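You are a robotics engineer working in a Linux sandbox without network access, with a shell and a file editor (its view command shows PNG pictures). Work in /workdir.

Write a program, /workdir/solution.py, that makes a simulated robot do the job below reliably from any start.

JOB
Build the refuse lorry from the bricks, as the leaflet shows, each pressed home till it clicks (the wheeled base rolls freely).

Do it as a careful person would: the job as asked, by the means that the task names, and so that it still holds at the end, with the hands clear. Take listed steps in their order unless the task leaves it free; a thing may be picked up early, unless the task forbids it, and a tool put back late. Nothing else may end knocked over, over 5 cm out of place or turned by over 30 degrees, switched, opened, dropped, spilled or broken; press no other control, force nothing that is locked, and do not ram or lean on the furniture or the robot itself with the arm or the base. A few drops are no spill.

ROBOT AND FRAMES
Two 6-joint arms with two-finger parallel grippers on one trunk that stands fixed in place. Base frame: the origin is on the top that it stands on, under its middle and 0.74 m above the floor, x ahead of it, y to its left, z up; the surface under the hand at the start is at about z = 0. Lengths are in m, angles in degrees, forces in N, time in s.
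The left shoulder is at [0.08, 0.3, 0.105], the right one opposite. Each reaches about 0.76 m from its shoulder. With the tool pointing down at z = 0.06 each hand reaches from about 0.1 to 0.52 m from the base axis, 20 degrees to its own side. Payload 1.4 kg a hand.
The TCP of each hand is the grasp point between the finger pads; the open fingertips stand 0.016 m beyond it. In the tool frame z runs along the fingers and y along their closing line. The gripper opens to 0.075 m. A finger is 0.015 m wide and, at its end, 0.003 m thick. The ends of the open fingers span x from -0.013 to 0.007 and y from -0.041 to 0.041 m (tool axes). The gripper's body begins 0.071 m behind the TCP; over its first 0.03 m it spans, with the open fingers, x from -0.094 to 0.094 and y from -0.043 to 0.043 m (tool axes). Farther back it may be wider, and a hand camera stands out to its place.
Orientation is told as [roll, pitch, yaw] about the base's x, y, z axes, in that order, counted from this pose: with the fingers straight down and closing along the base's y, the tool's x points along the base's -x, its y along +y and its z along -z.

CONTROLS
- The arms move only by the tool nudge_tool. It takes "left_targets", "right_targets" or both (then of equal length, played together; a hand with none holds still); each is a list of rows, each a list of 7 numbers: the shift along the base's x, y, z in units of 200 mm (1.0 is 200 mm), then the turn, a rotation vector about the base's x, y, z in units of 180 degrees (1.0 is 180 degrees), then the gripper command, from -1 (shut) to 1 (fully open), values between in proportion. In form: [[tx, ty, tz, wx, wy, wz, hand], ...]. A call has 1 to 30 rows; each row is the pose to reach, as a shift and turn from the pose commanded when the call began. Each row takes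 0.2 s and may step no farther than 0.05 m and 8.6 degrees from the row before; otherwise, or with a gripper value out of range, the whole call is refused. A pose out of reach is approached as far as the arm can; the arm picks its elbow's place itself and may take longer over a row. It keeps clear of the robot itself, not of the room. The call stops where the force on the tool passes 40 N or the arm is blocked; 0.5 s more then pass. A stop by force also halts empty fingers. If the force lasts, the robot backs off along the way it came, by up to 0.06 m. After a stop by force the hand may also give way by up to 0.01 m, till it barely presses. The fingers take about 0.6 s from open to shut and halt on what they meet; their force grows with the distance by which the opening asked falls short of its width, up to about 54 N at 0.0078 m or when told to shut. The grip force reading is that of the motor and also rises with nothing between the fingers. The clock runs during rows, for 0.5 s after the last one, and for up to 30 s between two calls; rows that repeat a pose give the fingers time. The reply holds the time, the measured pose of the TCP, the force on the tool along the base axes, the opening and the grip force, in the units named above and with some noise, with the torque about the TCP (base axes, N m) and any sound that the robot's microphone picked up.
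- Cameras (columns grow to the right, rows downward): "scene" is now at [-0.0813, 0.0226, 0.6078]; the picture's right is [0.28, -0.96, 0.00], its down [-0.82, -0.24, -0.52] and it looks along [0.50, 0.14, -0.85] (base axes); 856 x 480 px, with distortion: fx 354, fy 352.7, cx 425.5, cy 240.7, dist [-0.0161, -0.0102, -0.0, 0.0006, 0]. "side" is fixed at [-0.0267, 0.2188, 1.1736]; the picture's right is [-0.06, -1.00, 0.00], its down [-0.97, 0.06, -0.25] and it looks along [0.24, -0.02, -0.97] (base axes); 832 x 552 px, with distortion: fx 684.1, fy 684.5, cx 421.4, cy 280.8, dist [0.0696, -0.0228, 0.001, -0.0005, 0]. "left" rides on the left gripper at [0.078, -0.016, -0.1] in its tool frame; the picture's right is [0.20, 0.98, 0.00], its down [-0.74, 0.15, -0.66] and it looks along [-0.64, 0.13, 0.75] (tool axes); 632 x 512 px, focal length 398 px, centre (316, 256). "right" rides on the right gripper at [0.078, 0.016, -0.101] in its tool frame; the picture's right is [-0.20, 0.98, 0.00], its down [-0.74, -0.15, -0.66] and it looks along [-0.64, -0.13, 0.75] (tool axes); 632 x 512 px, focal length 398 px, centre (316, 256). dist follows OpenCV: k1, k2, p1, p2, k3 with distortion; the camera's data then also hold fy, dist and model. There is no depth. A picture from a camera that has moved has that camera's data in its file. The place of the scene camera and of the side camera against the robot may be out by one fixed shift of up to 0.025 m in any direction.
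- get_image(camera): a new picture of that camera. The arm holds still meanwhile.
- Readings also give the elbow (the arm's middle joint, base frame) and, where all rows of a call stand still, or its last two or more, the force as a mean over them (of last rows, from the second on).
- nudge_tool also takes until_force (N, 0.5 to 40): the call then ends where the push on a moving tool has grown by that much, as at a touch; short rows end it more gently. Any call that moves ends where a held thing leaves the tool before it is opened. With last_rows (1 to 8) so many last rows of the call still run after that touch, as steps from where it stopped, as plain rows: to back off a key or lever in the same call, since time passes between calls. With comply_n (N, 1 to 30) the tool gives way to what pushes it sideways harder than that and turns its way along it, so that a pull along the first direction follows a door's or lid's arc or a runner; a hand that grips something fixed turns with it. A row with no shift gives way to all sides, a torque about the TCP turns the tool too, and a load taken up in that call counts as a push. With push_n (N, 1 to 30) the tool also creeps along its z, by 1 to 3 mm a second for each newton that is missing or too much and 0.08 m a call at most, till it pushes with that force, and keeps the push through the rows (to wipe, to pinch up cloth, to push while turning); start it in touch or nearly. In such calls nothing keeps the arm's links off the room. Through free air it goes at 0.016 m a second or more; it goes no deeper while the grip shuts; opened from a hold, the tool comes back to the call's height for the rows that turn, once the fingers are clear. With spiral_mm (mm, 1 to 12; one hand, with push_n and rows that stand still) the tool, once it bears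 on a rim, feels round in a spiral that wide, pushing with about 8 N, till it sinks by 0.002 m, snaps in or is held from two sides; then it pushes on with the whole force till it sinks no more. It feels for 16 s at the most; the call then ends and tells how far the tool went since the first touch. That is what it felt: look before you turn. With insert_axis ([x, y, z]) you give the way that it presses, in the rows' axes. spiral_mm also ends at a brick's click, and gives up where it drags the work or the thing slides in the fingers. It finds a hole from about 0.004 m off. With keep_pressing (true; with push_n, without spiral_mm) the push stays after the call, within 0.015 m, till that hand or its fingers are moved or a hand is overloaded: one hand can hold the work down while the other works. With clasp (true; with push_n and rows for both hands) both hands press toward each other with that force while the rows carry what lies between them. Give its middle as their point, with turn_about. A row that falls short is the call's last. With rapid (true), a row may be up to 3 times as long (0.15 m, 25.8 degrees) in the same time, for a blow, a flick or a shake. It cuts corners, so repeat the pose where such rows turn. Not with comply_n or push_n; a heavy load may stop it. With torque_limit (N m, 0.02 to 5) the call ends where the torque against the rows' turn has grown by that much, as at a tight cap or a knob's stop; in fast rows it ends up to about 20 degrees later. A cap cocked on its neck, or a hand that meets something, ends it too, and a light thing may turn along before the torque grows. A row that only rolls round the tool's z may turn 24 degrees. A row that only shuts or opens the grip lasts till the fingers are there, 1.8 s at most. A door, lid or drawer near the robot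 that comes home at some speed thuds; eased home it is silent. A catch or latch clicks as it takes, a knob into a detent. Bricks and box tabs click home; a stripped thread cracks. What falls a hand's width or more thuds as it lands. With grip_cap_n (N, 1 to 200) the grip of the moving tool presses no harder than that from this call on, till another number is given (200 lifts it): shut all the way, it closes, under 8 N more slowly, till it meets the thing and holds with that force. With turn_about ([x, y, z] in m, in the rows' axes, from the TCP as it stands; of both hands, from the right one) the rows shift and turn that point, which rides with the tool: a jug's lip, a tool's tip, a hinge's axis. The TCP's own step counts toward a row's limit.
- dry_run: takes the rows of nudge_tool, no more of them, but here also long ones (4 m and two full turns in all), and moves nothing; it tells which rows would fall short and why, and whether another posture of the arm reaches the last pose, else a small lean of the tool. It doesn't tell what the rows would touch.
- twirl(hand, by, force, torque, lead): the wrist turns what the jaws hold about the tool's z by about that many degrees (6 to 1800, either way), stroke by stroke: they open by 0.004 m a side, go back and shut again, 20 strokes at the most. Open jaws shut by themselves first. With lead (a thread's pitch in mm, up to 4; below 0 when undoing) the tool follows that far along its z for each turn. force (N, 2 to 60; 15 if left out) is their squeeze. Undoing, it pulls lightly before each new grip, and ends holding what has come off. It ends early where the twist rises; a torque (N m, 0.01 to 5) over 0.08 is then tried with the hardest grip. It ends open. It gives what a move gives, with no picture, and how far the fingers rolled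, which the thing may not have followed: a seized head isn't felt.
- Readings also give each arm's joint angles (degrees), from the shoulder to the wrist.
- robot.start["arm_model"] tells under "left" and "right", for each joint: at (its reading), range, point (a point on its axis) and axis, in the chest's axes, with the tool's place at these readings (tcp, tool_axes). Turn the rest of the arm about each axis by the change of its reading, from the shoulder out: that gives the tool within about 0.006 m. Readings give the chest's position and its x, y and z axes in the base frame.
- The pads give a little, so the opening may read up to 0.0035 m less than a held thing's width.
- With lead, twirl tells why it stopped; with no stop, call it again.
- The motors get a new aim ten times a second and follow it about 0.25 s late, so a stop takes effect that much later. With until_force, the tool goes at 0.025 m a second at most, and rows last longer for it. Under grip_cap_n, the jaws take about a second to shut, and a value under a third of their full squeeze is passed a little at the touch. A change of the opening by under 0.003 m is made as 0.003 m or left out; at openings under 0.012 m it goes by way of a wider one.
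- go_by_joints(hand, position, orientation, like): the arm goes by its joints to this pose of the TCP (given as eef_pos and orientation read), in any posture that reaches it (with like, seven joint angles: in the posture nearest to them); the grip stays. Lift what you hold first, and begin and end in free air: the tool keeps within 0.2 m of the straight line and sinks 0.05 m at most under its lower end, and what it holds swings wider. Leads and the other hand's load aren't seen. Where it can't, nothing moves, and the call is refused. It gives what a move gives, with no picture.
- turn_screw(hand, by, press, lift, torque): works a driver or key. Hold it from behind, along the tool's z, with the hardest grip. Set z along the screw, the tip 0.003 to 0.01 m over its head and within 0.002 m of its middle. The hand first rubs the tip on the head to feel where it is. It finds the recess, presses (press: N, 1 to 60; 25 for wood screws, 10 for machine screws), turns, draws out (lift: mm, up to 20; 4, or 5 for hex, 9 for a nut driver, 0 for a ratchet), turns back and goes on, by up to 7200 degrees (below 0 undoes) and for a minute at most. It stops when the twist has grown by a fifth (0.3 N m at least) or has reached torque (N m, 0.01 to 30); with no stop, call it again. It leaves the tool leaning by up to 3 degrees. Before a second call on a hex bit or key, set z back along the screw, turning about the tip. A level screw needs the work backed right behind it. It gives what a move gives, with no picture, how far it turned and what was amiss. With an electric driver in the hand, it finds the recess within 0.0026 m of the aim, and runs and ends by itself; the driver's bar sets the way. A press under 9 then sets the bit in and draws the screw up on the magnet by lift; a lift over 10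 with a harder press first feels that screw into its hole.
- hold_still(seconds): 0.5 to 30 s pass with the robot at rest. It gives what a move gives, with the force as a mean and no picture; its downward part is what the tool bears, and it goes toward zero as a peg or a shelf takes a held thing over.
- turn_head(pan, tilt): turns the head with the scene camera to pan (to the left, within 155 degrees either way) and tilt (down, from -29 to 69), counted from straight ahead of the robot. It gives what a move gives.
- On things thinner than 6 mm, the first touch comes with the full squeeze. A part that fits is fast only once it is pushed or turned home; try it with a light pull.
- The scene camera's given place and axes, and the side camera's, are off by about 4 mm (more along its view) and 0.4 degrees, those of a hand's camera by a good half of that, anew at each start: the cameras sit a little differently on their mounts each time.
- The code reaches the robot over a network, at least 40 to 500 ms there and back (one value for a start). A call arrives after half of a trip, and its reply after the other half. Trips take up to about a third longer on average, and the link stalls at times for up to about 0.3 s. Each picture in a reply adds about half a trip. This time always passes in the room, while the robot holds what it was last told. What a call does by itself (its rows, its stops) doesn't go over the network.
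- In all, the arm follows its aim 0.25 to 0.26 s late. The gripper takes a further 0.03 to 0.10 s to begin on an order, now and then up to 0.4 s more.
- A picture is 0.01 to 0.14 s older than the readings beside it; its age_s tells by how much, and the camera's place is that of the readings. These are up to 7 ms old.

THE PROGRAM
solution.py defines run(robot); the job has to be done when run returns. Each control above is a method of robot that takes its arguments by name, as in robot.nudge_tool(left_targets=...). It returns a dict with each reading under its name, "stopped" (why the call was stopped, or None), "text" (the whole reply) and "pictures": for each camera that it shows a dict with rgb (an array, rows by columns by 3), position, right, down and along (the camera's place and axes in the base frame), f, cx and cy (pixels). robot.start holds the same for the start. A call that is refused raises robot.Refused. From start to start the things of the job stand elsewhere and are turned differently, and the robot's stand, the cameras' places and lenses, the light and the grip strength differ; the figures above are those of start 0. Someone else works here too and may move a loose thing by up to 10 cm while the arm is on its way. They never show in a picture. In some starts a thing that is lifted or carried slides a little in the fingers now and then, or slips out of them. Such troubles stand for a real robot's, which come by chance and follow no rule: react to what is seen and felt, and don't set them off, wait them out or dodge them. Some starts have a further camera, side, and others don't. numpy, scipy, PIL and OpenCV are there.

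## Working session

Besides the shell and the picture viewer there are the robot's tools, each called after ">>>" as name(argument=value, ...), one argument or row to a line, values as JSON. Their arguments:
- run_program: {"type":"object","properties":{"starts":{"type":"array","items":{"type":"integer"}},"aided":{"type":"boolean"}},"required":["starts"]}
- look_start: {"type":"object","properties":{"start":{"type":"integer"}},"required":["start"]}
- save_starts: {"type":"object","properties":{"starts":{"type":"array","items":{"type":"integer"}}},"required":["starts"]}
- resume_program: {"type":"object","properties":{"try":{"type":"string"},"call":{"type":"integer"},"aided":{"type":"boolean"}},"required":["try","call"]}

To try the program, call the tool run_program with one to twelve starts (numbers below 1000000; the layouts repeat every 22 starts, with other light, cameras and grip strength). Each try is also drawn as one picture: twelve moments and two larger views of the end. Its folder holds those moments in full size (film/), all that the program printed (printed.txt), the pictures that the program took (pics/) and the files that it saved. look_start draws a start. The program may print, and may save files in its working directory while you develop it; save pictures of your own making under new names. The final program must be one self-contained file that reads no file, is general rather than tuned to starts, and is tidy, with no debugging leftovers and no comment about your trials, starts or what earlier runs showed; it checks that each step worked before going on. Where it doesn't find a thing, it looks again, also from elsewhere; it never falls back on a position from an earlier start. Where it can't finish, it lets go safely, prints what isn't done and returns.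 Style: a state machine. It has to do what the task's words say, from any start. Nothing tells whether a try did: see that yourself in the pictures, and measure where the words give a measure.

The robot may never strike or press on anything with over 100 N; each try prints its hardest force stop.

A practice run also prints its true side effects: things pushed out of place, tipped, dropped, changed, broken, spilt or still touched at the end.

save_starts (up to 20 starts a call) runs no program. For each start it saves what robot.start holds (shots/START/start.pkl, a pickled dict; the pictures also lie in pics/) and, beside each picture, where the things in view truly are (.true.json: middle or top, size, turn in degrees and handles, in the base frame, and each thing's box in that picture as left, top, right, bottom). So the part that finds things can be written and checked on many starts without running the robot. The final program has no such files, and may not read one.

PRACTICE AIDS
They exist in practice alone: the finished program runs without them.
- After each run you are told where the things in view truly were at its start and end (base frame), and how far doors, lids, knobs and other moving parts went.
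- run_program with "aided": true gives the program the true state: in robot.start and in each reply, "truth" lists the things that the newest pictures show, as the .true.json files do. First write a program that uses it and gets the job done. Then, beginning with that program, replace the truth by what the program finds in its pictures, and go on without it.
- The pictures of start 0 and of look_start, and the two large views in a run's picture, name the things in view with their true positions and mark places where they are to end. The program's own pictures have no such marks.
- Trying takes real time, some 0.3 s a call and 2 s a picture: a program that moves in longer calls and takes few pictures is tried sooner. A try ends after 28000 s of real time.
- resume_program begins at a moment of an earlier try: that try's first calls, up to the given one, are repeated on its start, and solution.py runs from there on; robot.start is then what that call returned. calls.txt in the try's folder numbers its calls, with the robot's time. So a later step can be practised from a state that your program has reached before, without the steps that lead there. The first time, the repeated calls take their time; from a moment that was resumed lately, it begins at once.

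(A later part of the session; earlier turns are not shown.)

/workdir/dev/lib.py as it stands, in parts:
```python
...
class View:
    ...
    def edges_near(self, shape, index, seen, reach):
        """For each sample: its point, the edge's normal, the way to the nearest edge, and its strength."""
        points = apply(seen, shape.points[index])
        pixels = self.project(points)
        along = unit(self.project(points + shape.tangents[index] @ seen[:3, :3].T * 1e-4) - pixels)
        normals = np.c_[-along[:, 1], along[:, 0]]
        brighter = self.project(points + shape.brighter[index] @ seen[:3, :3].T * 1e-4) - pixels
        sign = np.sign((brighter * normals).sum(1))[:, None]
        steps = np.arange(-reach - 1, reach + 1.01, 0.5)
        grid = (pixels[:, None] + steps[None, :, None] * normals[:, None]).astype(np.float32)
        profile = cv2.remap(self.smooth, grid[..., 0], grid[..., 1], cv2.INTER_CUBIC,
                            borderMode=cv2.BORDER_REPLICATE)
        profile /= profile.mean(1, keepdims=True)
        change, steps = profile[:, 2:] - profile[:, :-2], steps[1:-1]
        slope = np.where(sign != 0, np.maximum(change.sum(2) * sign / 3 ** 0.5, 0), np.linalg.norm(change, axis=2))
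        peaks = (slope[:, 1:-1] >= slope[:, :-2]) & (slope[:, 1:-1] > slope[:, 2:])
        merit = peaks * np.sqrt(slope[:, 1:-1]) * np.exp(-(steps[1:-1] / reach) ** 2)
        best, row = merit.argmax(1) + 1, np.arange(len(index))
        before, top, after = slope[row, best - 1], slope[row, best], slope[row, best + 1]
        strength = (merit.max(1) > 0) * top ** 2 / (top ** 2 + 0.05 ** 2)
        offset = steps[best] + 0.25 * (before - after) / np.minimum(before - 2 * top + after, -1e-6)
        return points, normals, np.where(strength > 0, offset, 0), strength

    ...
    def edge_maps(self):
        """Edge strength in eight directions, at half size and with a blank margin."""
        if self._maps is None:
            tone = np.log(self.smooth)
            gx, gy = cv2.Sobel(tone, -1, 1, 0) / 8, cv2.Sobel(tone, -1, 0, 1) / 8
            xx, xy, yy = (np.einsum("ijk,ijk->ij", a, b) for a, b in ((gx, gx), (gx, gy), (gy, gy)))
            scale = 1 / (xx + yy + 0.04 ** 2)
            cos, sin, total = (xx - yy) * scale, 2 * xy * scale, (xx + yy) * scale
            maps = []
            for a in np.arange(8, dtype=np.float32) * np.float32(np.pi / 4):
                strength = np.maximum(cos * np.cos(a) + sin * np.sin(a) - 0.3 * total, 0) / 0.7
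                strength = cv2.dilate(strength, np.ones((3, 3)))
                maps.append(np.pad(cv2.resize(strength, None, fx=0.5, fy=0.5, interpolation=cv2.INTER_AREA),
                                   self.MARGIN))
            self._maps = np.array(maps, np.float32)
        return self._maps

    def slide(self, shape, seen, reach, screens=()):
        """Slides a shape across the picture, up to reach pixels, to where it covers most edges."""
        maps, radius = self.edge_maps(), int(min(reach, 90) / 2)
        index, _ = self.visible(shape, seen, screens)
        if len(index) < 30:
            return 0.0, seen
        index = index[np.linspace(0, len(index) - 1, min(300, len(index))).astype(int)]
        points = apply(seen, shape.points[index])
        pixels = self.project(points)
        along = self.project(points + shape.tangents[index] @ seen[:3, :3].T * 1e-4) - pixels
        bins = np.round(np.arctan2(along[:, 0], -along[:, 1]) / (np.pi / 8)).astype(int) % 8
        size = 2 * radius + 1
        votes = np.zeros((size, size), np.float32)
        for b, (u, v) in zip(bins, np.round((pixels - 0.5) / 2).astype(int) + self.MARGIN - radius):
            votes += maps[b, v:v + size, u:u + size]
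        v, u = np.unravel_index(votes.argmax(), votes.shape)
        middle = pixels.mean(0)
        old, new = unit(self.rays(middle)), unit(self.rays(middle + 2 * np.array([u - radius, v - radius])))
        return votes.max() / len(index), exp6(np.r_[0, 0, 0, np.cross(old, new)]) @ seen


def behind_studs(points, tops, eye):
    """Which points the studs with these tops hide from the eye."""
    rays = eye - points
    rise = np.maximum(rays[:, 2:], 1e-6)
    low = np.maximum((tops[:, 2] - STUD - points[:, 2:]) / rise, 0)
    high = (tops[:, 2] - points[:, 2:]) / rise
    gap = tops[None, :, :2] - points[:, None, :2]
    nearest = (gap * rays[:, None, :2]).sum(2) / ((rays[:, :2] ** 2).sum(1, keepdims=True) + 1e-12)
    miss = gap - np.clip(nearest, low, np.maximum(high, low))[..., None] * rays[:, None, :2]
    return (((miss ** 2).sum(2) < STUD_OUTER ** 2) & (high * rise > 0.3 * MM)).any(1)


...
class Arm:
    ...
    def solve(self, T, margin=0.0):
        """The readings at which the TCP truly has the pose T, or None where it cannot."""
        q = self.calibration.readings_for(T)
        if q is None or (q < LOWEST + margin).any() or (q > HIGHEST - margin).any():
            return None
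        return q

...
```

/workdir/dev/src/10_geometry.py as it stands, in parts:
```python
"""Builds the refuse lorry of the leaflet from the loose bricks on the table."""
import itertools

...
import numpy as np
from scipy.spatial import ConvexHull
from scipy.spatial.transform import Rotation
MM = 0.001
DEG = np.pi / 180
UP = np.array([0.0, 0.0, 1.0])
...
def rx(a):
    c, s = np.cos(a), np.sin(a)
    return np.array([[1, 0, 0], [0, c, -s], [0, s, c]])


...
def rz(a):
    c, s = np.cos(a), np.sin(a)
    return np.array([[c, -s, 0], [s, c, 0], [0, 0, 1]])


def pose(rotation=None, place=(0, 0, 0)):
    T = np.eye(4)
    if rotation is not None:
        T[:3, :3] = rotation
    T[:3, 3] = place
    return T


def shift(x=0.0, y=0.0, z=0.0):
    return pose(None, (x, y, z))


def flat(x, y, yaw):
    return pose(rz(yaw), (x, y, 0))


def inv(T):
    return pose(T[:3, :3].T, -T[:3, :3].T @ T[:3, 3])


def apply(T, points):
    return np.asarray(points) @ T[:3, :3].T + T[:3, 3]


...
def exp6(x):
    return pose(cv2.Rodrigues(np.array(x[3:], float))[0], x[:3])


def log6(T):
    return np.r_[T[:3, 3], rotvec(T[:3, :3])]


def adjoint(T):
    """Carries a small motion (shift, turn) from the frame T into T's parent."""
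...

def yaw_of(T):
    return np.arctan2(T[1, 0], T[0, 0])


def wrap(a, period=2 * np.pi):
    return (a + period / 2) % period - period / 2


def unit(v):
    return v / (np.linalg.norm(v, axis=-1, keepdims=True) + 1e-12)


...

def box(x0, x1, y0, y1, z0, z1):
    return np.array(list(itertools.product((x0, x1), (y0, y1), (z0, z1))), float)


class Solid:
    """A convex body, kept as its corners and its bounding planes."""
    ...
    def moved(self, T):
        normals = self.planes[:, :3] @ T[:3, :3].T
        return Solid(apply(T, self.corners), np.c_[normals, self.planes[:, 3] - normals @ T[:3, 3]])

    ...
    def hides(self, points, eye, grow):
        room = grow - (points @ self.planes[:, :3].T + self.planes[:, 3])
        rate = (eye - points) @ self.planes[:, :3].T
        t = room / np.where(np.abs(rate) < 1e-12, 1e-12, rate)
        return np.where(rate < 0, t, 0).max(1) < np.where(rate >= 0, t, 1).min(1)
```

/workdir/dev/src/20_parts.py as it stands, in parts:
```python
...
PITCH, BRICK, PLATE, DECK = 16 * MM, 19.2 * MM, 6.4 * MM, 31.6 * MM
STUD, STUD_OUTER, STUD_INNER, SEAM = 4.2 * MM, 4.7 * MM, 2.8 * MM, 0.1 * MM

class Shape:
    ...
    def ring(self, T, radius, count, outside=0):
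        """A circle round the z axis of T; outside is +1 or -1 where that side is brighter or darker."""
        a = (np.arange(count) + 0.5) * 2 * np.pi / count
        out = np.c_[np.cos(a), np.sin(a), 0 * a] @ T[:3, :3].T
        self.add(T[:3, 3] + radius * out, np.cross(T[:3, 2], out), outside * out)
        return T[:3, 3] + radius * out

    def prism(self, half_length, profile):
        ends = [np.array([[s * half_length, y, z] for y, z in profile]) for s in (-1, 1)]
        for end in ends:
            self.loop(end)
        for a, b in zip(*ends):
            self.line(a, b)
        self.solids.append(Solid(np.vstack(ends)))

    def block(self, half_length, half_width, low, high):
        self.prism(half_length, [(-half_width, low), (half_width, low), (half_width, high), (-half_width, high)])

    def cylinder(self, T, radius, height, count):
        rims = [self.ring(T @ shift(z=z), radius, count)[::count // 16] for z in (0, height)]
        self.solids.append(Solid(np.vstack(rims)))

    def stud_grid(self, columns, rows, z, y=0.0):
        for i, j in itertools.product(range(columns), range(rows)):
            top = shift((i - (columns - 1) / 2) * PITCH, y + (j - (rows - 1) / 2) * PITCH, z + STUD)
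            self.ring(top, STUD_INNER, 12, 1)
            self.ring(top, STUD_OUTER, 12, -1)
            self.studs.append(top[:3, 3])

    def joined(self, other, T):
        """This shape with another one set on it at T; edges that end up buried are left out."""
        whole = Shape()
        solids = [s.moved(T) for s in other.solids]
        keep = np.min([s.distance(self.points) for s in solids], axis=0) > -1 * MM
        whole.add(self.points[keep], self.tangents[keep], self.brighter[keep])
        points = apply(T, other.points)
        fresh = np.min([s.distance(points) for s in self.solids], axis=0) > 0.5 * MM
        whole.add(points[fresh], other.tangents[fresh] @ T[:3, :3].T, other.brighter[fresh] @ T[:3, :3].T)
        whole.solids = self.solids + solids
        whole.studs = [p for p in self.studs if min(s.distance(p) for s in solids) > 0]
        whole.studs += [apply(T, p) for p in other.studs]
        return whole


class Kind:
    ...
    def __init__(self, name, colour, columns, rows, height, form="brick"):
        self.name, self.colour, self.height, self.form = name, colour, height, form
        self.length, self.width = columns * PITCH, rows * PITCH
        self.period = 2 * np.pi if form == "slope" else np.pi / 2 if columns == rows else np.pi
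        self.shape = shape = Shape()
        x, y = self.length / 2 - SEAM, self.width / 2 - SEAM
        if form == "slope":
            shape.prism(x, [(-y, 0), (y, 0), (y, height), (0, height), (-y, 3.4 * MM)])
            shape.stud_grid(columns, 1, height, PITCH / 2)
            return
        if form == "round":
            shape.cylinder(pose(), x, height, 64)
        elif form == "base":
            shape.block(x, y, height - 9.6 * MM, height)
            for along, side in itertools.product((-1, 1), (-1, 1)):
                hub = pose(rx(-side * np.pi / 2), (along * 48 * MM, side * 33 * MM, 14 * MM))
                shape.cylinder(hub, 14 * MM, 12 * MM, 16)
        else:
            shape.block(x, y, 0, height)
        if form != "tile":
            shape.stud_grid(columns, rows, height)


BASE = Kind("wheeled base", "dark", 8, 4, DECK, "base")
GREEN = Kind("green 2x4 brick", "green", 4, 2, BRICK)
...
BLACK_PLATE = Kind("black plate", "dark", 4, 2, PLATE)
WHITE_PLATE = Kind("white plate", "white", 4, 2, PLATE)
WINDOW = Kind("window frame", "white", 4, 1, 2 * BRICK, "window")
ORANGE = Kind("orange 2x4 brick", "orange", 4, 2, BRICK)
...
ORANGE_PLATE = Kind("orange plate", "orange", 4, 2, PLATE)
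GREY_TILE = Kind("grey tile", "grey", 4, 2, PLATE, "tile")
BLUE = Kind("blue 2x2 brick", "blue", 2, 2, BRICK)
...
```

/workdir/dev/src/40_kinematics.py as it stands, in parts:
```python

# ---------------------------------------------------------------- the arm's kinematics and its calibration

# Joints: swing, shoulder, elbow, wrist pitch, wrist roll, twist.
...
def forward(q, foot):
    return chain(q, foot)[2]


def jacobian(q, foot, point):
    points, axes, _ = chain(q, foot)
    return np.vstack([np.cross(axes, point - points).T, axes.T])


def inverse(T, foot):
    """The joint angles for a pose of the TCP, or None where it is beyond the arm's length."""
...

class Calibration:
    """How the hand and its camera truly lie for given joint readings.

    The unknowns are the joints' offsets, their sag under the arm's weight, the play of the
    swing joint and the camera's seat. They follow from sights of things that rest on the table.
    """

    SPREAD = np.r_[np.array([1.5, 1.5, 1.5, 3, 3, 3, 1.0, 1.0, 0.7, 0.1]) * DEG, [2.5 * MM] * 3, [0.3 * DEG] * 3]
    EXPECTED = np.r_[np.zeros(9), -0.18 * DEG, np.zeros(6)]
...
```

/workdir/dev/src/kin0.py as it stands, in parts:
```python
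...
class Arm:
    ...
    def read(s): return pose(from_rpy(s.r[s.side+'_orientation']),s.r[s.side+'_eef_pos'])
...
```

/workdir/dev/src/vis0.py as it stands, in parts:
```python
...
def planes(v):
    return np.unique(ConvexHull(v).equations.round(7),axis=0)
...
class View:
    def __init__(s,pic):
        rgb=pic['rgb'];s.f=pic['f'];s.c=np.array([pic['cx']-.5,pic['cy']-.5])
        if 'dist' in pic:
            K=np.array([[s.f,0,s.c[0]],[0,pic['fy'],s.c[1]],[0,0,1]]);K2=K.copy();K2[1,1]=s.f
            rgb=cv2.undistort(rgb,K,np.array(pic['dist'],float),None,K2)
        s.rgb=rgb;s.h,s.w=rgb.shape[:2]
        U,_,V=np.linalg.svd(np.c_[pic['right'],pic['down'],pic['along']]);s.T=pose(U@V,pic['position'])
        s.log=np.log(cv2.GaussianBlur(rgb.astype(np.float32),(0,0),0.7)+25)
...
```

View /workdir/dev/t.png

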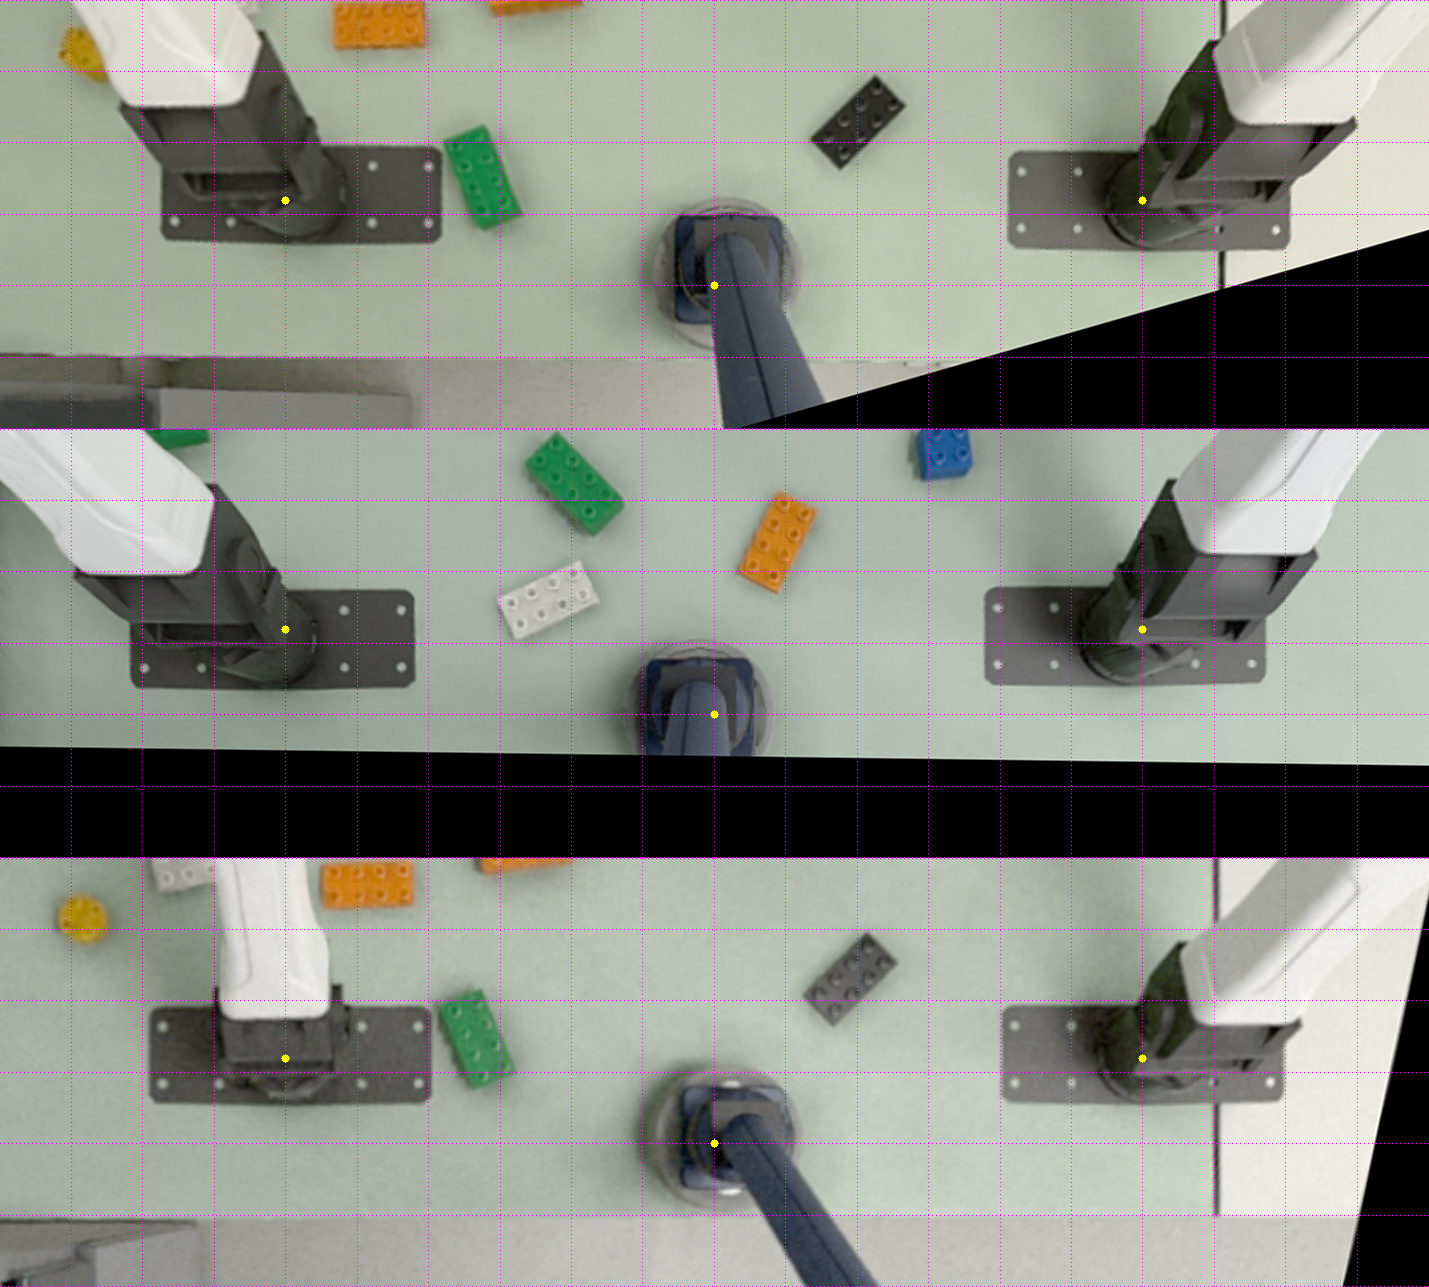

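```bash
cd /workdir; mkdir -p dev/old; cp dev/src/*.py dev/old/; mv dev/src/kin0.py dev/src/vis0.py dev/old/
python3 - <<'EOF'
p='dev/src/10_geometry.py';s=open(p).read()
s=s.replace("from scipy.spatial import ConvexHull","from scipy.linalg import block_diag\nfrom scipy.spatial import ConvexHull")
s=s.replace("""def flat(x, y, yaw):
    return pose(rz(yaw), (x, y, 0))
""","""def flat(x, y, yaw):
    return pose(rz(yaw), (x, y, 0))


def flat_terms(T):
    return np.array([T[0, 3], T[1, 3], np.arctan2(T[1, 0], T[0, 0])])
""")
s=s.replace('''def yaw_of(T):
    return np.arctan2(T[1, 0], T[0, 0])
''','''def bearing(v):
    return np.arctan2(v[1], v[0])
''')
s=s.replace('''def box(x0, x1, y0, y1, z0, z1):
    return np.array(list(itertools.product((x0, x1), (y0, y1), (z0, z1))), float)


''','')
s+='''

def box(low, high):
    corners = np.array(list(itertools.product(*zip(low, high))), float)
    return Solid(corners, np.c_[np.r_[np.eye(3), -np.eye(3)], np.r_[np.negative(high), low]])


def box_round(points, margin=0.0):
    return box(np.min(points, axis=0) - margin, np.max(points, axis=0) + margin)


class Obstacles:
    """Solids with six planes at most, each with a margin, against which balls are tested all at once."""

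    def __init__(self, *groups):
        self.planes = np.array([np.resize(solid.planes, (6, 4)) - [0, 0, 0, margin]
                                for solids, margin in groups for solid in solids])

    def distance(self, points):
        return (self.planes[..., :3] @ points.T + self.planes[..., 3:]).max(1).min(0)

    def clearance(self, balls):
        return (self.distance(balls[:, :3]) - balls[:, 3]).min()
'''
open(p,'w').write(s)

p='dev/src/20_parts.py';s=open(p).read()
s=s.replace("STUD, STUD_OUTER, STUD_INNER, SEAM = 4.2 * MM, 4.7 * MM, 2.8 * MM, 0.1 * MM","STUD, STUD_OUTER, STUD_INNER, SEAM = 4.3 * MM, 4.6 * MM, 2.9 * MM, 0.25 * MM")
s=s.replace("""    def cylinder(self, T, radius, height, count):
        rims = [self.ring(T @ shift(z=z), radius, count)[::count // 16] for z in (0, height)]
""","""    def cylinder(self, T, radius, low, high, count):
        rims = [self.ring(T @ shift(z=z), radius, count)[::count // 16] for z in (low, high)]
""")
a=s.index("        if form == \"slope\":\n            shape.prism");b=s.index("BASE = Kind")
s=s[:a]+'''        if form == "slope":
            shape.prism(x, [(-y, SEAM), (y, SEAM), (y, height), (0, height), (-y, PLATE)])
        elif form == "round":
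            shape.cylinder(pose(), x - 0.15 * MM, SEAM, height, 64)
        elif form == "base":
            shape.block(x, y, height - 9.8 * MM, height)
            for along, side in itertools.product((-1, 1), (-1, 1)):
                axle = pose(rx(-side * np.pi / 2), (along * 49 * MM, 0, 13.8 * MM))
                shape.cylinder(axle, 13.6 * MM, 33.6 * MM, 46.4 * MM, 16)
        else:
            shape.block(x, y, SEAM, height)
        if form == "slope":
            shape.stud_grid(columns, 1, height, PITCH / 2)
        elif form != "tile":
            shape.stud_grid(columns, rows, height)


'''+s[b:]
s=s.replace('"white", 4, 2, PLATE','"pale", 4, 2, PLATE').replace('"white", 4, 1','"pale", 4, 1').replace('"grey", 4, 2','"pale", 4, 2')
s=s.replace('''    def joined(self, other, T):''','''    def corners(self):
        return np.vstack([solid.corners for solid in self.solids] + self.studs)

    def joined(self, other, T):''')
open(p,'w').write(s)
EOF
cat > dev/src/30_vision.py <<'EOF'


# ---------------------------------------------------------------- fitting shapes to pictures

class Fit:
    """A shape's pose in a camera's frame, what the picture tells of it, and how well the edges agree."""

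    def __init__(self, seen, information=np.zeros((6, 6)), score=0.0, count=0, share=0.0):
        self.seen, self.information = seen, information
        self.score, self.count, self.share = score, count, share


def camera_pose(picture):
    u, _, v = np.linalg.svd(np.c_[picture["right"], picture["down"], picture["along"]])
    return pose(u @ v, picture["position"])


def grown(mask, pixels):
    return cv2.dilate(mask.astype(np.uint8), np.ones((2 * pixels + 1,) * 2)) > 0


class View:
    """One picture, free of distortion, with the means to tell its colours and fit shapes to its edges."""

    MARGIN = 100

    def __init__(self, picture):
        self.focal = picture["f"]
        self.centre = np.array([picture["cx"], picture["cy"]]) - 0.5
        self.rgb = np.ascontiguousarray(picture["rgb"])
        self.height, self.width = self.rgb.shape[:2]
        if picture.get("dist") is not None:
            ideal = np.array([[self.focal, 0, self.centre[0]], [0, self.focal, self.centre[1]], [0, 0, 1]])
            real = ideal.copy()
            real[1, 1] = picture.get("fy", self.focal)
            self.rgb = cv2.undistort(self.rgb, real, np.array(picture["dist"], float), None, ideal)
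        self.camera = camera_pose(picture)
        self.smooth = cv2.GaussianBlur(self.rgb.astype(np.float32), (0, 0), 0.7) + 25
        self.last_row = self.height - 4
        self.screens = []

    def project(self, points):
        return points[..., :2] / np.maximum(points[..., 2:], 1e-3) * self.focal + self.centre

    def rays(self, pixels):
        pixels = np.asarray(pixels, float)
        return np.concatenate([(pixels - self.centre) / self.focal, np.ones_like(pixels[..., :1])], -1)

    def on_level(self, pixels, z=0.0):
        rays = self.rays(pixels) @ self.camera[:3, :3].T
        return self.camera[:3, 3] + rays * (z - self.camera[2, 3]) / np.minimum(rays[..., 2:], -1e-3)

    def sample(self, image, points, camera=None):
        """The image's values where it shows these points of the room; 0 for points out of view."""
        pixels = self.project(apply(inv(self.camera if camera is None else camera), points))
        inside = (pixels >= 0).all(-1) & (pixels < [self.width - 1, self.last_row]).all(-1)
        pixels = np.round(pixels * inside[..., None]).astype(int)
        return image[pixels[..., 1], pixels[..., 0]] * inside

    def outline(self, points):
        return cv2.convexHull(np.clip(self.project(points), -2000, 2000).round().astype(np.int32))

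    def silhouette(self, points):
        """The mask of the hull of some points in the camera's frame."""
        mask = np.zeros((self.height, self.width), np.uint8)
        return cv2.fillConvexPoly(mask, self.outline(points), 1) > 0

    @cached_property
    def colours(self):
        """A mask for each colour, told by how it differs from the pale green of the table."""
        red, green, blue = cv2.split(np.log(cv2.GaussianBlur(self.smooth, (0, 0), 0.8) - 17))
        traits = [green - (red + blue) / 2, red - blue, red - green, (red + green + blue) / 3]
        likely = ((traits[0] > 0.05) & (traits[0] < 0.2) & (traits[3] > 4.2))[::4, ::4]
        usual = [np.median(trait[::4, ::4][likely]) for trait in traits] if likely.sum() > 200 else [0.1, 0, -0.1, 5]
        tint, warmth, redness, light = (trait - np.float32(value) for trait, value in zip(traits, usual))
        warm, cold = warmth > 0.6, (warmth < -0.5) & (warmth < redness - 0.3)
        orange = warm & (redness - 0.1 > 0.24 * warmth)
        verdant = (tint > 0.25) & ~warm & ~cold
        plain = ((tint < -0.05) | (light < -1.1)) & ~grown(warm | cold | verdant, 2)
        return {"orange": orange, "yellow": warm & ~orange, "blue": cold, "green": verdant, "plain": plain,
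                "dark": plain & (light < -0.8), "pale": plain & (light >= -0.8),
                "table": (tint > -0.05) & (tint < 0.15) & (np.abs(warmth) < 0.3) & (light > -1.1)}

    @cached_property
    def unscreened(self):
        """The mask of what the hand, and what it holds, leave open."""
        hidden = np.zeros((self.height, self.width), bool)
        hidden[self.last_row:] = True
        for solid in self.screens:
            hidden |= self.silhouette(solid.corners)
        return ~grown(hidden, 14)

    def visible(self, shape, seen, screens=()):
        """The samples of a shape that nothing screens, and how many face the camera in all."""
        eye = inv(seen)[:3, 3]
        index = np.arange(len(shape.points))
        for solid in shape.solids:
            index = index[~solid.hides(shape.points[index], eye, -0.15 * MM)]
        if shape.studs:
            index = index[~behind_studs(shape.points[index], np.array(shape.studs), eye)]
        facing = len(index)
        pixels = self.project(apply(seen, shape.points[index]))
        index = index[(pixels > 3).all(1) & (pixels < [self.width - 4, self.last_row]).all(1)]
        for solid in list(self.screens) + list(screens):
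            index = index[~solid.hides(apply(seen, shape.points[index]), np.zeros(3), 1 * MM)]
        return index, facing

    def edges_near(self, shape, index, seen, reach):
        """For each sample: its point, the edge's normal, the way to the nearest edge, and its strength."""
        points = apply(seen, shape.points[index])
        pixels = self.project(points)
        along = unit(self.project(points + shape.tangents[index] @ seen[:3, :3].T * 1e-4) - pixels)
        normals = np.c_[-along[:, 1], along[:, 0]]
        brighter = self.project(points + shape.brighter[index] @ seen[:3, :3].T * 1e-4) - pixels
        sign = np.sign((brighter * normals).sum(1))[:, None]
        steps = np.arange(-reach - 1, reach + 1.01, 0.5)
        grid = (pixels[:, None] + steps[None, :, None] * normals[:, None]).astype(np.float32)
        profile = cv2.remap(self.smooth, grid[..., 0], grid[..., 1], cv2.INTER_CUBIC, borderMode=cv2.BORDER_REPLICATE)
        profile /= profile.mean(1, keepdims=True)
        change, steps = profile[:, 2:] - profile[:, :-2], steps[1:-1]
        slope = np.where(sign != 0, np.maximum(change.sum(2) * sign / 3 ** 0.5, 0), np.linalg.norm(change, axis=2))
        peaks = (slope[:, 1:-1] >= slope[:, :-2]) & (slope[:, 1:-1] > slope[:, 2:])
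        merit = peaks * np.sqrt(slope[:, 1:-1]) * np.exp(-(steps[1:-1] / reach) ** 2)
        best, row = merit.argmax(1) + 1, np.arange(len(index))
        before, top, after = slope[row, best - 1], slope[row, best], slope[row, best + 1]
        strength = (merit.max(1) > 0) * top ** 2 / (top ** 2 + 0.05 ** 2)
        offset = steps[best] + 0.25 * (before - after) / np.minimum(before - 2 * top + after, -1e-6)
        return points, normals, np.where(strength > 0, offset, 0), strength

    def fit(self, shape, seen, expected, spread, screens=(), reaches=(5, 4, 3, 2, 2)):
        """Pulls a shape from a first pose on to the picture's edges, given an expected pose and its covariance."""
        weight = np.linalg.inv(spread)
        for turn, reach in enumerate(reaches):
            if turn in (0, len(reaches) - 2):
                index, facing = self.visible(shape, seen, screens)
                if len(index) < 25:
                    return Fit(seen)
            points, normals, offset, strength = self.edges_near(shape, index, seen, reach)
            pull = np.c_[normals, -(normals * points[:, :2]).sum(1) / points[:, 2]] * self.focal / points[:, 2:]
            pull = pull @ seen[:3, :3]
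            J = np.c_[pull, np.cross(shape.points[index], pull)]
            step, home = np.zeros(6), log6(inv(seen) @ expected)
            for _ in range(3):
                trust = 0.25 * strength / (1 + ((offset - J @ step) / (0.25 * reach)) ** 2)
                information = J.T @ (J * trust[:, None])
                step = np.linalg.solve(information + weight, J.T @ (trust * offset) + weight @ home)
            seen = seen @ exp6(step)
        score = np.mean(strength * np.exp(-((offset - J @ step) / 1.2) ** 2))
        return Fit(seen, information, score, len(index), len(index) / facing)

    @cached_property
    def edge_maps(self):
        """Edge strength in eight directions, at half size and with a blank margin."""
        tone = np.log(self.smooth)
        gx, gy = cv2.Sobel(tone, -1, 1, 0) / 8, cv2.Sobel(tone, -1, 0, 1) / 8
        xx, xy, yy = (np.einsum("ijk,ijk->ij", a, b) for a, b in ((gx, gx), (gx, gy), (gy, gy)))
        scale = 1 / (xx + yy + 0.04 ** 2)
        cos, sin, total = (xx - yy) * scale, 2 * xy * scale, (xx + yy) * scale
        maps = []
        for a in np.arange(8, dtype=np.float32) * np.float32(np.pi / 4):
            strength = np.maximum(cos * np.cos(a) + sin * np.sin(a) - 0.3 * total, 0) / 0.7
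            strength = cv2.dilate(strength, np.ones((3, 3)))
            maps.append(np.pad(cv2.resize(strength, None, fx=0.5, fy=0.5, interpolation=cv2.INTER_AREA), self.MARGIN))
        return np.array(maps, np.float32)

    def slide(self, shape, seen, reach, screens=()):
        """Slides a shape across the picture, up to reach pixels, to where it covers most edges."""
        radius = int(min(reach, 180) / 2)
        index, _ = self.visible(shape, seen, screens)
        if len(index) < 25:
            return 0.0, seen
        index = index[np.linspace(0, len(index) - 1, min(300, len(index))).astype(int)]
        points = apply(seen, shape.points[index])
        pixels = self.project(points)
        along = self.project(points + shape.tangents[index] @ seen[:3, :3].T * 1e-4) - pixels
        bins = np.round(np.arctan2(along[:, 0], -along[:, 1]) / (np.pi / 8)).astype(int) % 8
        size = 2 * radius + 1
        votes = np.zeros((size, size), np.float32)
        for b, (u, v) in zip(bins, np.round((pixels - 0.5) / 2).astype(int) + self.MARGIN - radius):
            votes += self.edge_maps[b, v:v + size, u:u + size]
        v, u = np.unravel_index(votes.argmax(), votes.shape)
        middle = pixels.mean(0)
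        old, new = unit(self.rays(middle)), unit(self.rays(middle + 2 * np.array([u - radius, v - radius])))
        return votes.max() / len(index), exp6(np.r_[0, 0, 0, np.cross(old, new)]) @ seen


def behind_studs(points, tops, eye):
    """Which points the studs with these tops hide from the eye."""
    rays = eye - points
    rise = np.maximum(rays[:, 2:], 1e-6)
    low = np.maximum((tops[:, 2] - STUD - points[:, 2:]) / rise, 0)
    high = (tops[:, 2] - points[:, 2:]) / rise
    gap = tops[None, :, :2] - points[:, None, :2]
    nearest = (gap * rays[:, None, :2]).sum(2) / ((rays[:, :2] ** 2).sum(1, keepdims=True) + 1e-12)
    miss = gap - np.clip(nearest, low, np.maximum(high, low))[..., None] * rays[:, None, :2]
    return (((miss ** 2).sum(2) < STUD_OUTER ** 2) & (high * rise > 0.3 * MM)).any(1)
EOF
sed -i 's/^import itertools$/import itertools\nfrom functools import cached_property/' dev/src/10_geometry.py
python3 - <<'EOF'
p='/workdir/dev/src/40_kinematics.py';s=open(p).read()
s=s[:s.index('class Calibration:')]
s=s.replace("\n# ---------------------------------------------------------------- the arm's kinematics and its calibration","\n\n# ---------------------------------------------------------------- the arm's kinematics, bulk and calibration",1)
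s+='''def hand_balls(gap, side):
    """Balls (x, y, z, radius) in the tool frame that fill the fingers, the gripper and the camera."""
    out = 1 if side == "right" else -1
    balls = [(x, y, -75, 22) for x in (-72, -43, -14) for y in (-24, 24)]
    balls += [(-44, 0, -110, 34), (-44, 0, -150, 34), (-44, 0, -185, 40)]
    balls += [(20, 10 * out, -100, 12), (48, 13 * out, -100, 12), (80, 16 * out, -103, 24)]
    blade = [(14, -6, 2), (7, -10, 2.5), (-1, -16, 3), (-10, -23, 4), (-21, -30, 6), (-37, -40, 9), (-56, -68, 14)]
    for (z, far, radius), sign in itertools.product(blade, (-1, 1)):
        balls += [(x, sign * (gap / MM / 2 + radius - 0.5), z, radius) for x in np.linspace(7 - radius, far, 4)]
    return np.array(balls) * MM


def link_balls(points):
    """Balls along the upper arm and the forearm, given the points on the joint axes."""
    _, shoulder, elbow, wrist = points[:4]
    upper = [np.r_[shoulder + t * (elbow - shoulder), 0.045] for t in (0.5, 0.75, 1.0)]
    bulge = elbow + (wrist - elbow) * 0.2 + 0.035 * UP
    return np.array(upper + [np.r_[bulge + t * (wrist - bulge), 0.042] for t in (0, 0.33, 0.67, 1)])


def segment_distance(points, a, b):
    along = np.clip((points - a) @ (b - a) / ((b - a) @ (b - a)), 0, 1)
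    return np.linalg.norm(points - a - np.outer(along, b - a), axis=1)


class Filter:
    """A Kalman filter over the errors of both arms and the places of all things."""

    def __init__(self):
        self.mean, self.covariance = np.zeros(0), np.zeros((0, 0))

    def add(self, mean, spread):
        index = len(self.mean) + np.arange(len(mean))
        self.mean = np.r_[self.mean, mean]
        self.covariance = block_diag(self.covariance, np.diag(np.square(spread)))
        return index

    def loosen(self, index, spread):
        self.covariance[index, index] += np.square(spread)

    def spread(self, index, slopes):
        return slopes @ self.covariance[np.ix_(index, index)] @ slopes.T

    def update(self, index, slopes, spread, information, pull):
        """Takes in a measurement, in information form, of a deviation whose covariance was spread."""
        after = np.linalg.inv(information + np.linalg.inv(spread))
        gain = self.covariance[:, index] @ slopes.T @ np.linalg.inv(spread)
        self.mean += gain @ after @ pull
        self.covariance -= gain @ (spread - after) @ gain.T
        self.covariance = (self.covariance + self.covariance.T) / 2


class Calibration:
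    """How the hand and its camera truly lie for given joint readings.

    The unknowns are the joints' offsets, their sag under the arm's weight, their play and
    the camera's seat. They follow from sights of things that rest on the table.
    """

    SPREAD = np.r_[np.r_[1.8, 1.8, 1.8, 3, 3, 3, 1.0, 1.0, 0.7, [0.1] * 6] * DEG, [2.5 * MM] * 3, [0.3 * DEG] * 3]
    EXPECTED = np.r_[np.zeros(9), -0.18 * DEG, np.zeros(11)]
    DRIFT = np.r_[0, [0.02 * DEG] * 5, np.zeros(15)]
    JITTER = np.array([0.1, 0.1, 0.12, 0.15, 0.12, 0.1]) * DEG
    FLOOR = np.array([0.3 * MM] * 3 + [0.15 * DEG] * 3)

    def __init__(self, estimate, foot, mount):
        self.estimate, self.foot, self.stated_mount = estimate, foot, mount
        self.index = estimate.add(self.EXPECTED, self.SPREAD)

    @staticmethod
    def terms(q, slack):
        """The joint errors that each of the unknowns before the camera's seat brings about."""
        sag = np.zeros((6, 3))
        sag[1:4] = np.diag([np.sin(q[1]) - 0.4, np.cos(q[1] + q[2]) - 0.9, np.sin(q[1] + q[2] + q[3])])
        return np.hstack([np.eye(6), sag, np.eye(6) * slack])

    def error(self, q, slack=0.0):
        return self.terms(q, slack) @ self.estimate.mean[self.index[:-6]]

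    def mount(self):
        return self.stated_mount @ exp6(self.estimate.mean[self.index[-6:]])

    def tool(self, q, slack=0.0):
        return forward(q + self.error(q, slack), self.foot)

    def readings_for(self, T):
        q = inverse(T, self.foot)
        return None if q is None else q - self.error(q - self.error(q))

    def effects(self, q, slack, seen):
        """How the unknowns shift a pose in the camera's frame, and the covariance of what they leave out."""
        place = self.tool(q, slack) @ self.mount() @ seen
        by_joints = np.kron(np.eye(2), place[:3, :3].T) @ jacobian(q + self.error(q, slack), self.foot, place[:3, 3])
        noise = by_joints @ np.diag(self.JITTER ** 2) @ by_joints.T + np.diag(self.FLOOR ** 2)
        return -np.c_[by_joints @ self.terms(q, slack), adjoint(inv(seen))], noise
'''
open(p,'w').write(s)
EOF
cat > dev/src/44_room.py <<'EOF'


# ---------------------------------------------------------------- the room

class Trouble(Exception):
    """A step did not go as planned."""


class Room:
    """The table, the walls round it, the leaflet and the robot's own fixed parts, from the head's pictures."""

    CELL = 4 * MM
    LEAFLET_WIDTH, LEAFLET_DEPTH, LEAFLET_HEIGHT = 0.42, 0.149, 0.257

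    def __init__(self, views, feet):
        self.views, self.feet = views, feet
        self.doubt = 30 * MM
        self.measure()

    def is_table(self, points):
        return np.any([view.sample(view.colours["table"], points) for view in self.views], axis=0)

    def measure(self):
        axis = np.arange(-1.2, 1.2, self.CELL)
        grid = np.dstack(np.meshgrid(axis, axis, indexing="ij") + (np.zeros((len(axis),) * 2),))
        mask = cv2.morphologyEx(self.is_table(grid).astype(np.uint8), cv2.MORPH_OPEN, np.ones((4, 4)))
        _, labels, stats, _ = cv2.connectedComponentsWithStats(mask)
        largest = 1 + stats[1:, cv2.CC_STAT_AREA].argmax()
        points = grid[labels == largest]
        turn = wrap(cv2.minAreaRect(points[:, :2].astype(np.float32))[2] * DEG, np.pi / 2)
        self.frame = flat(0, 0, turn)
        self.low, self.high = np.percentile(apply(inv(self.frame), points), [0.1, 99.9], axis=0)
        self.fixtures = self.walls() + [self.find_leaflet()] + self.robot_parts()

    def walls(self):
        """Every edge of the table counts as a wall, but for those at which the robot is mounted."""
        own = apply(inv(self.frame), self.feet)
        walls = []
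        for axis, sign in itertools.product((0, 1), (-1, 1)):
            edge = (self.high if sign > 0 else self.low)[axis]
            if sign > 0 or own[:, axis].min() - edge > 0.25:
                low, high = np.full(3, -2.0), np.full(3, 2.0)
                (low if sign > 0 else high)[axis] = edge
                walls.append(box(low, high).moved(self.frame))
        return walls

    def on_table(self, points, inset=0.0):
        local = apply(inv(self.frame), points)[..., :2]
        return ((local > self.low[:2] + inset) & (local < self.high[:2] - inset)).all(-1)

    def find_leaflet(self):
        """Its foot is the stretch of its width that has the table before it and hides the table behind it."""
        xs, ys = np.arange(0.15, 1.0, self.CELL), np.arange(-1.0, 1.0, self.CELL)
        grid = np.dstack(np.meshgrid(xs, ys, indexing="ij") + (np.zeros((len(xs), len(ys))),))
        span = int(self.LEAFLET_WIDTH / self.CELL)
        best = (-1, None)
        for turn in np.arange(-30, 30.1, 1.0) * DEG:
            points = grid @ rz(turn).T
            table = self.is_table(points)
            hidden = ~table & self.on_table(points, 0.01)
            step = cv2.blur((table[:-2] & hidden[2:]).astype(np.float32), (span, 2))
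            i, j = np.unravel_index(step.argmax(), step.shape)
            best = max(best, (step[i, j], pose(rz(turn), points[i + 1, j])), key=lambda found: found[0])
        if best[0] < 0.35:
            raise Trouble("the leaflet is not in sight")
        half = self.LEAFLET_WIDTH / 2 + 10 * MM
        side = [(0, 0), (self.LEAFLET_DEPTH, self.LEAFLET_HEIGHT), (0.3, self.LEAFLET_HEIGHT), (0.3, 0)]
        return Solid([(x, y, z) for x, z in side for y in (-half, half)]).moved(best[1])

    def robot_parts(self):
        self.mountings = [box((-0.036, -0.101, 0), (0.036, 0.101, 0.012)).moved(shift(*foot[:2])) for foot in self.feet]
        self.mountings += [box((-0.045, -0.045, 0), (0.045, 0.045, 0.09)), box((-0.03, -0.03, 0), (0.03, 0.03, 0.6)),
                           box((-0.17, -0.1, 0.5), (0.06, 0.1, 0.75))]
        return []

    def register(self, things):
        """Shifts the head's camera so that the bright parts fall on their colours, then measures anew."""
        bright = [thing for thing in things if thing.kind.colour not in ("dark", "pale")]
        if len(bright) < 5:
            return
        steps = np.arange(-33, 34, 3) * MM
        shifts = np.array(list(itertools.product(steps, repeat=3)))
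        votes = np.zeros(len(shifts))
        for view, colour in itertools.product(self.views, {thing.kind.colour for thing in bright}):
            soft = cv2.GaussianBlur(view.colours[colour].astype(np.float32), (0, 0), 5)
            for thing in (thing for thing in bright if thing.kind.colour == colour):
                votes += view.sample(soft, apply(thing.place(), UP * thing.kind.height * 0.6) - shifts)
        for view in self.views:
            view.camera = shift(*shifts[votes.argmax()]) @ view.camera
        self.doubt = 6 * MM
        self.measure()
EOF
```

```text
(no output)
```

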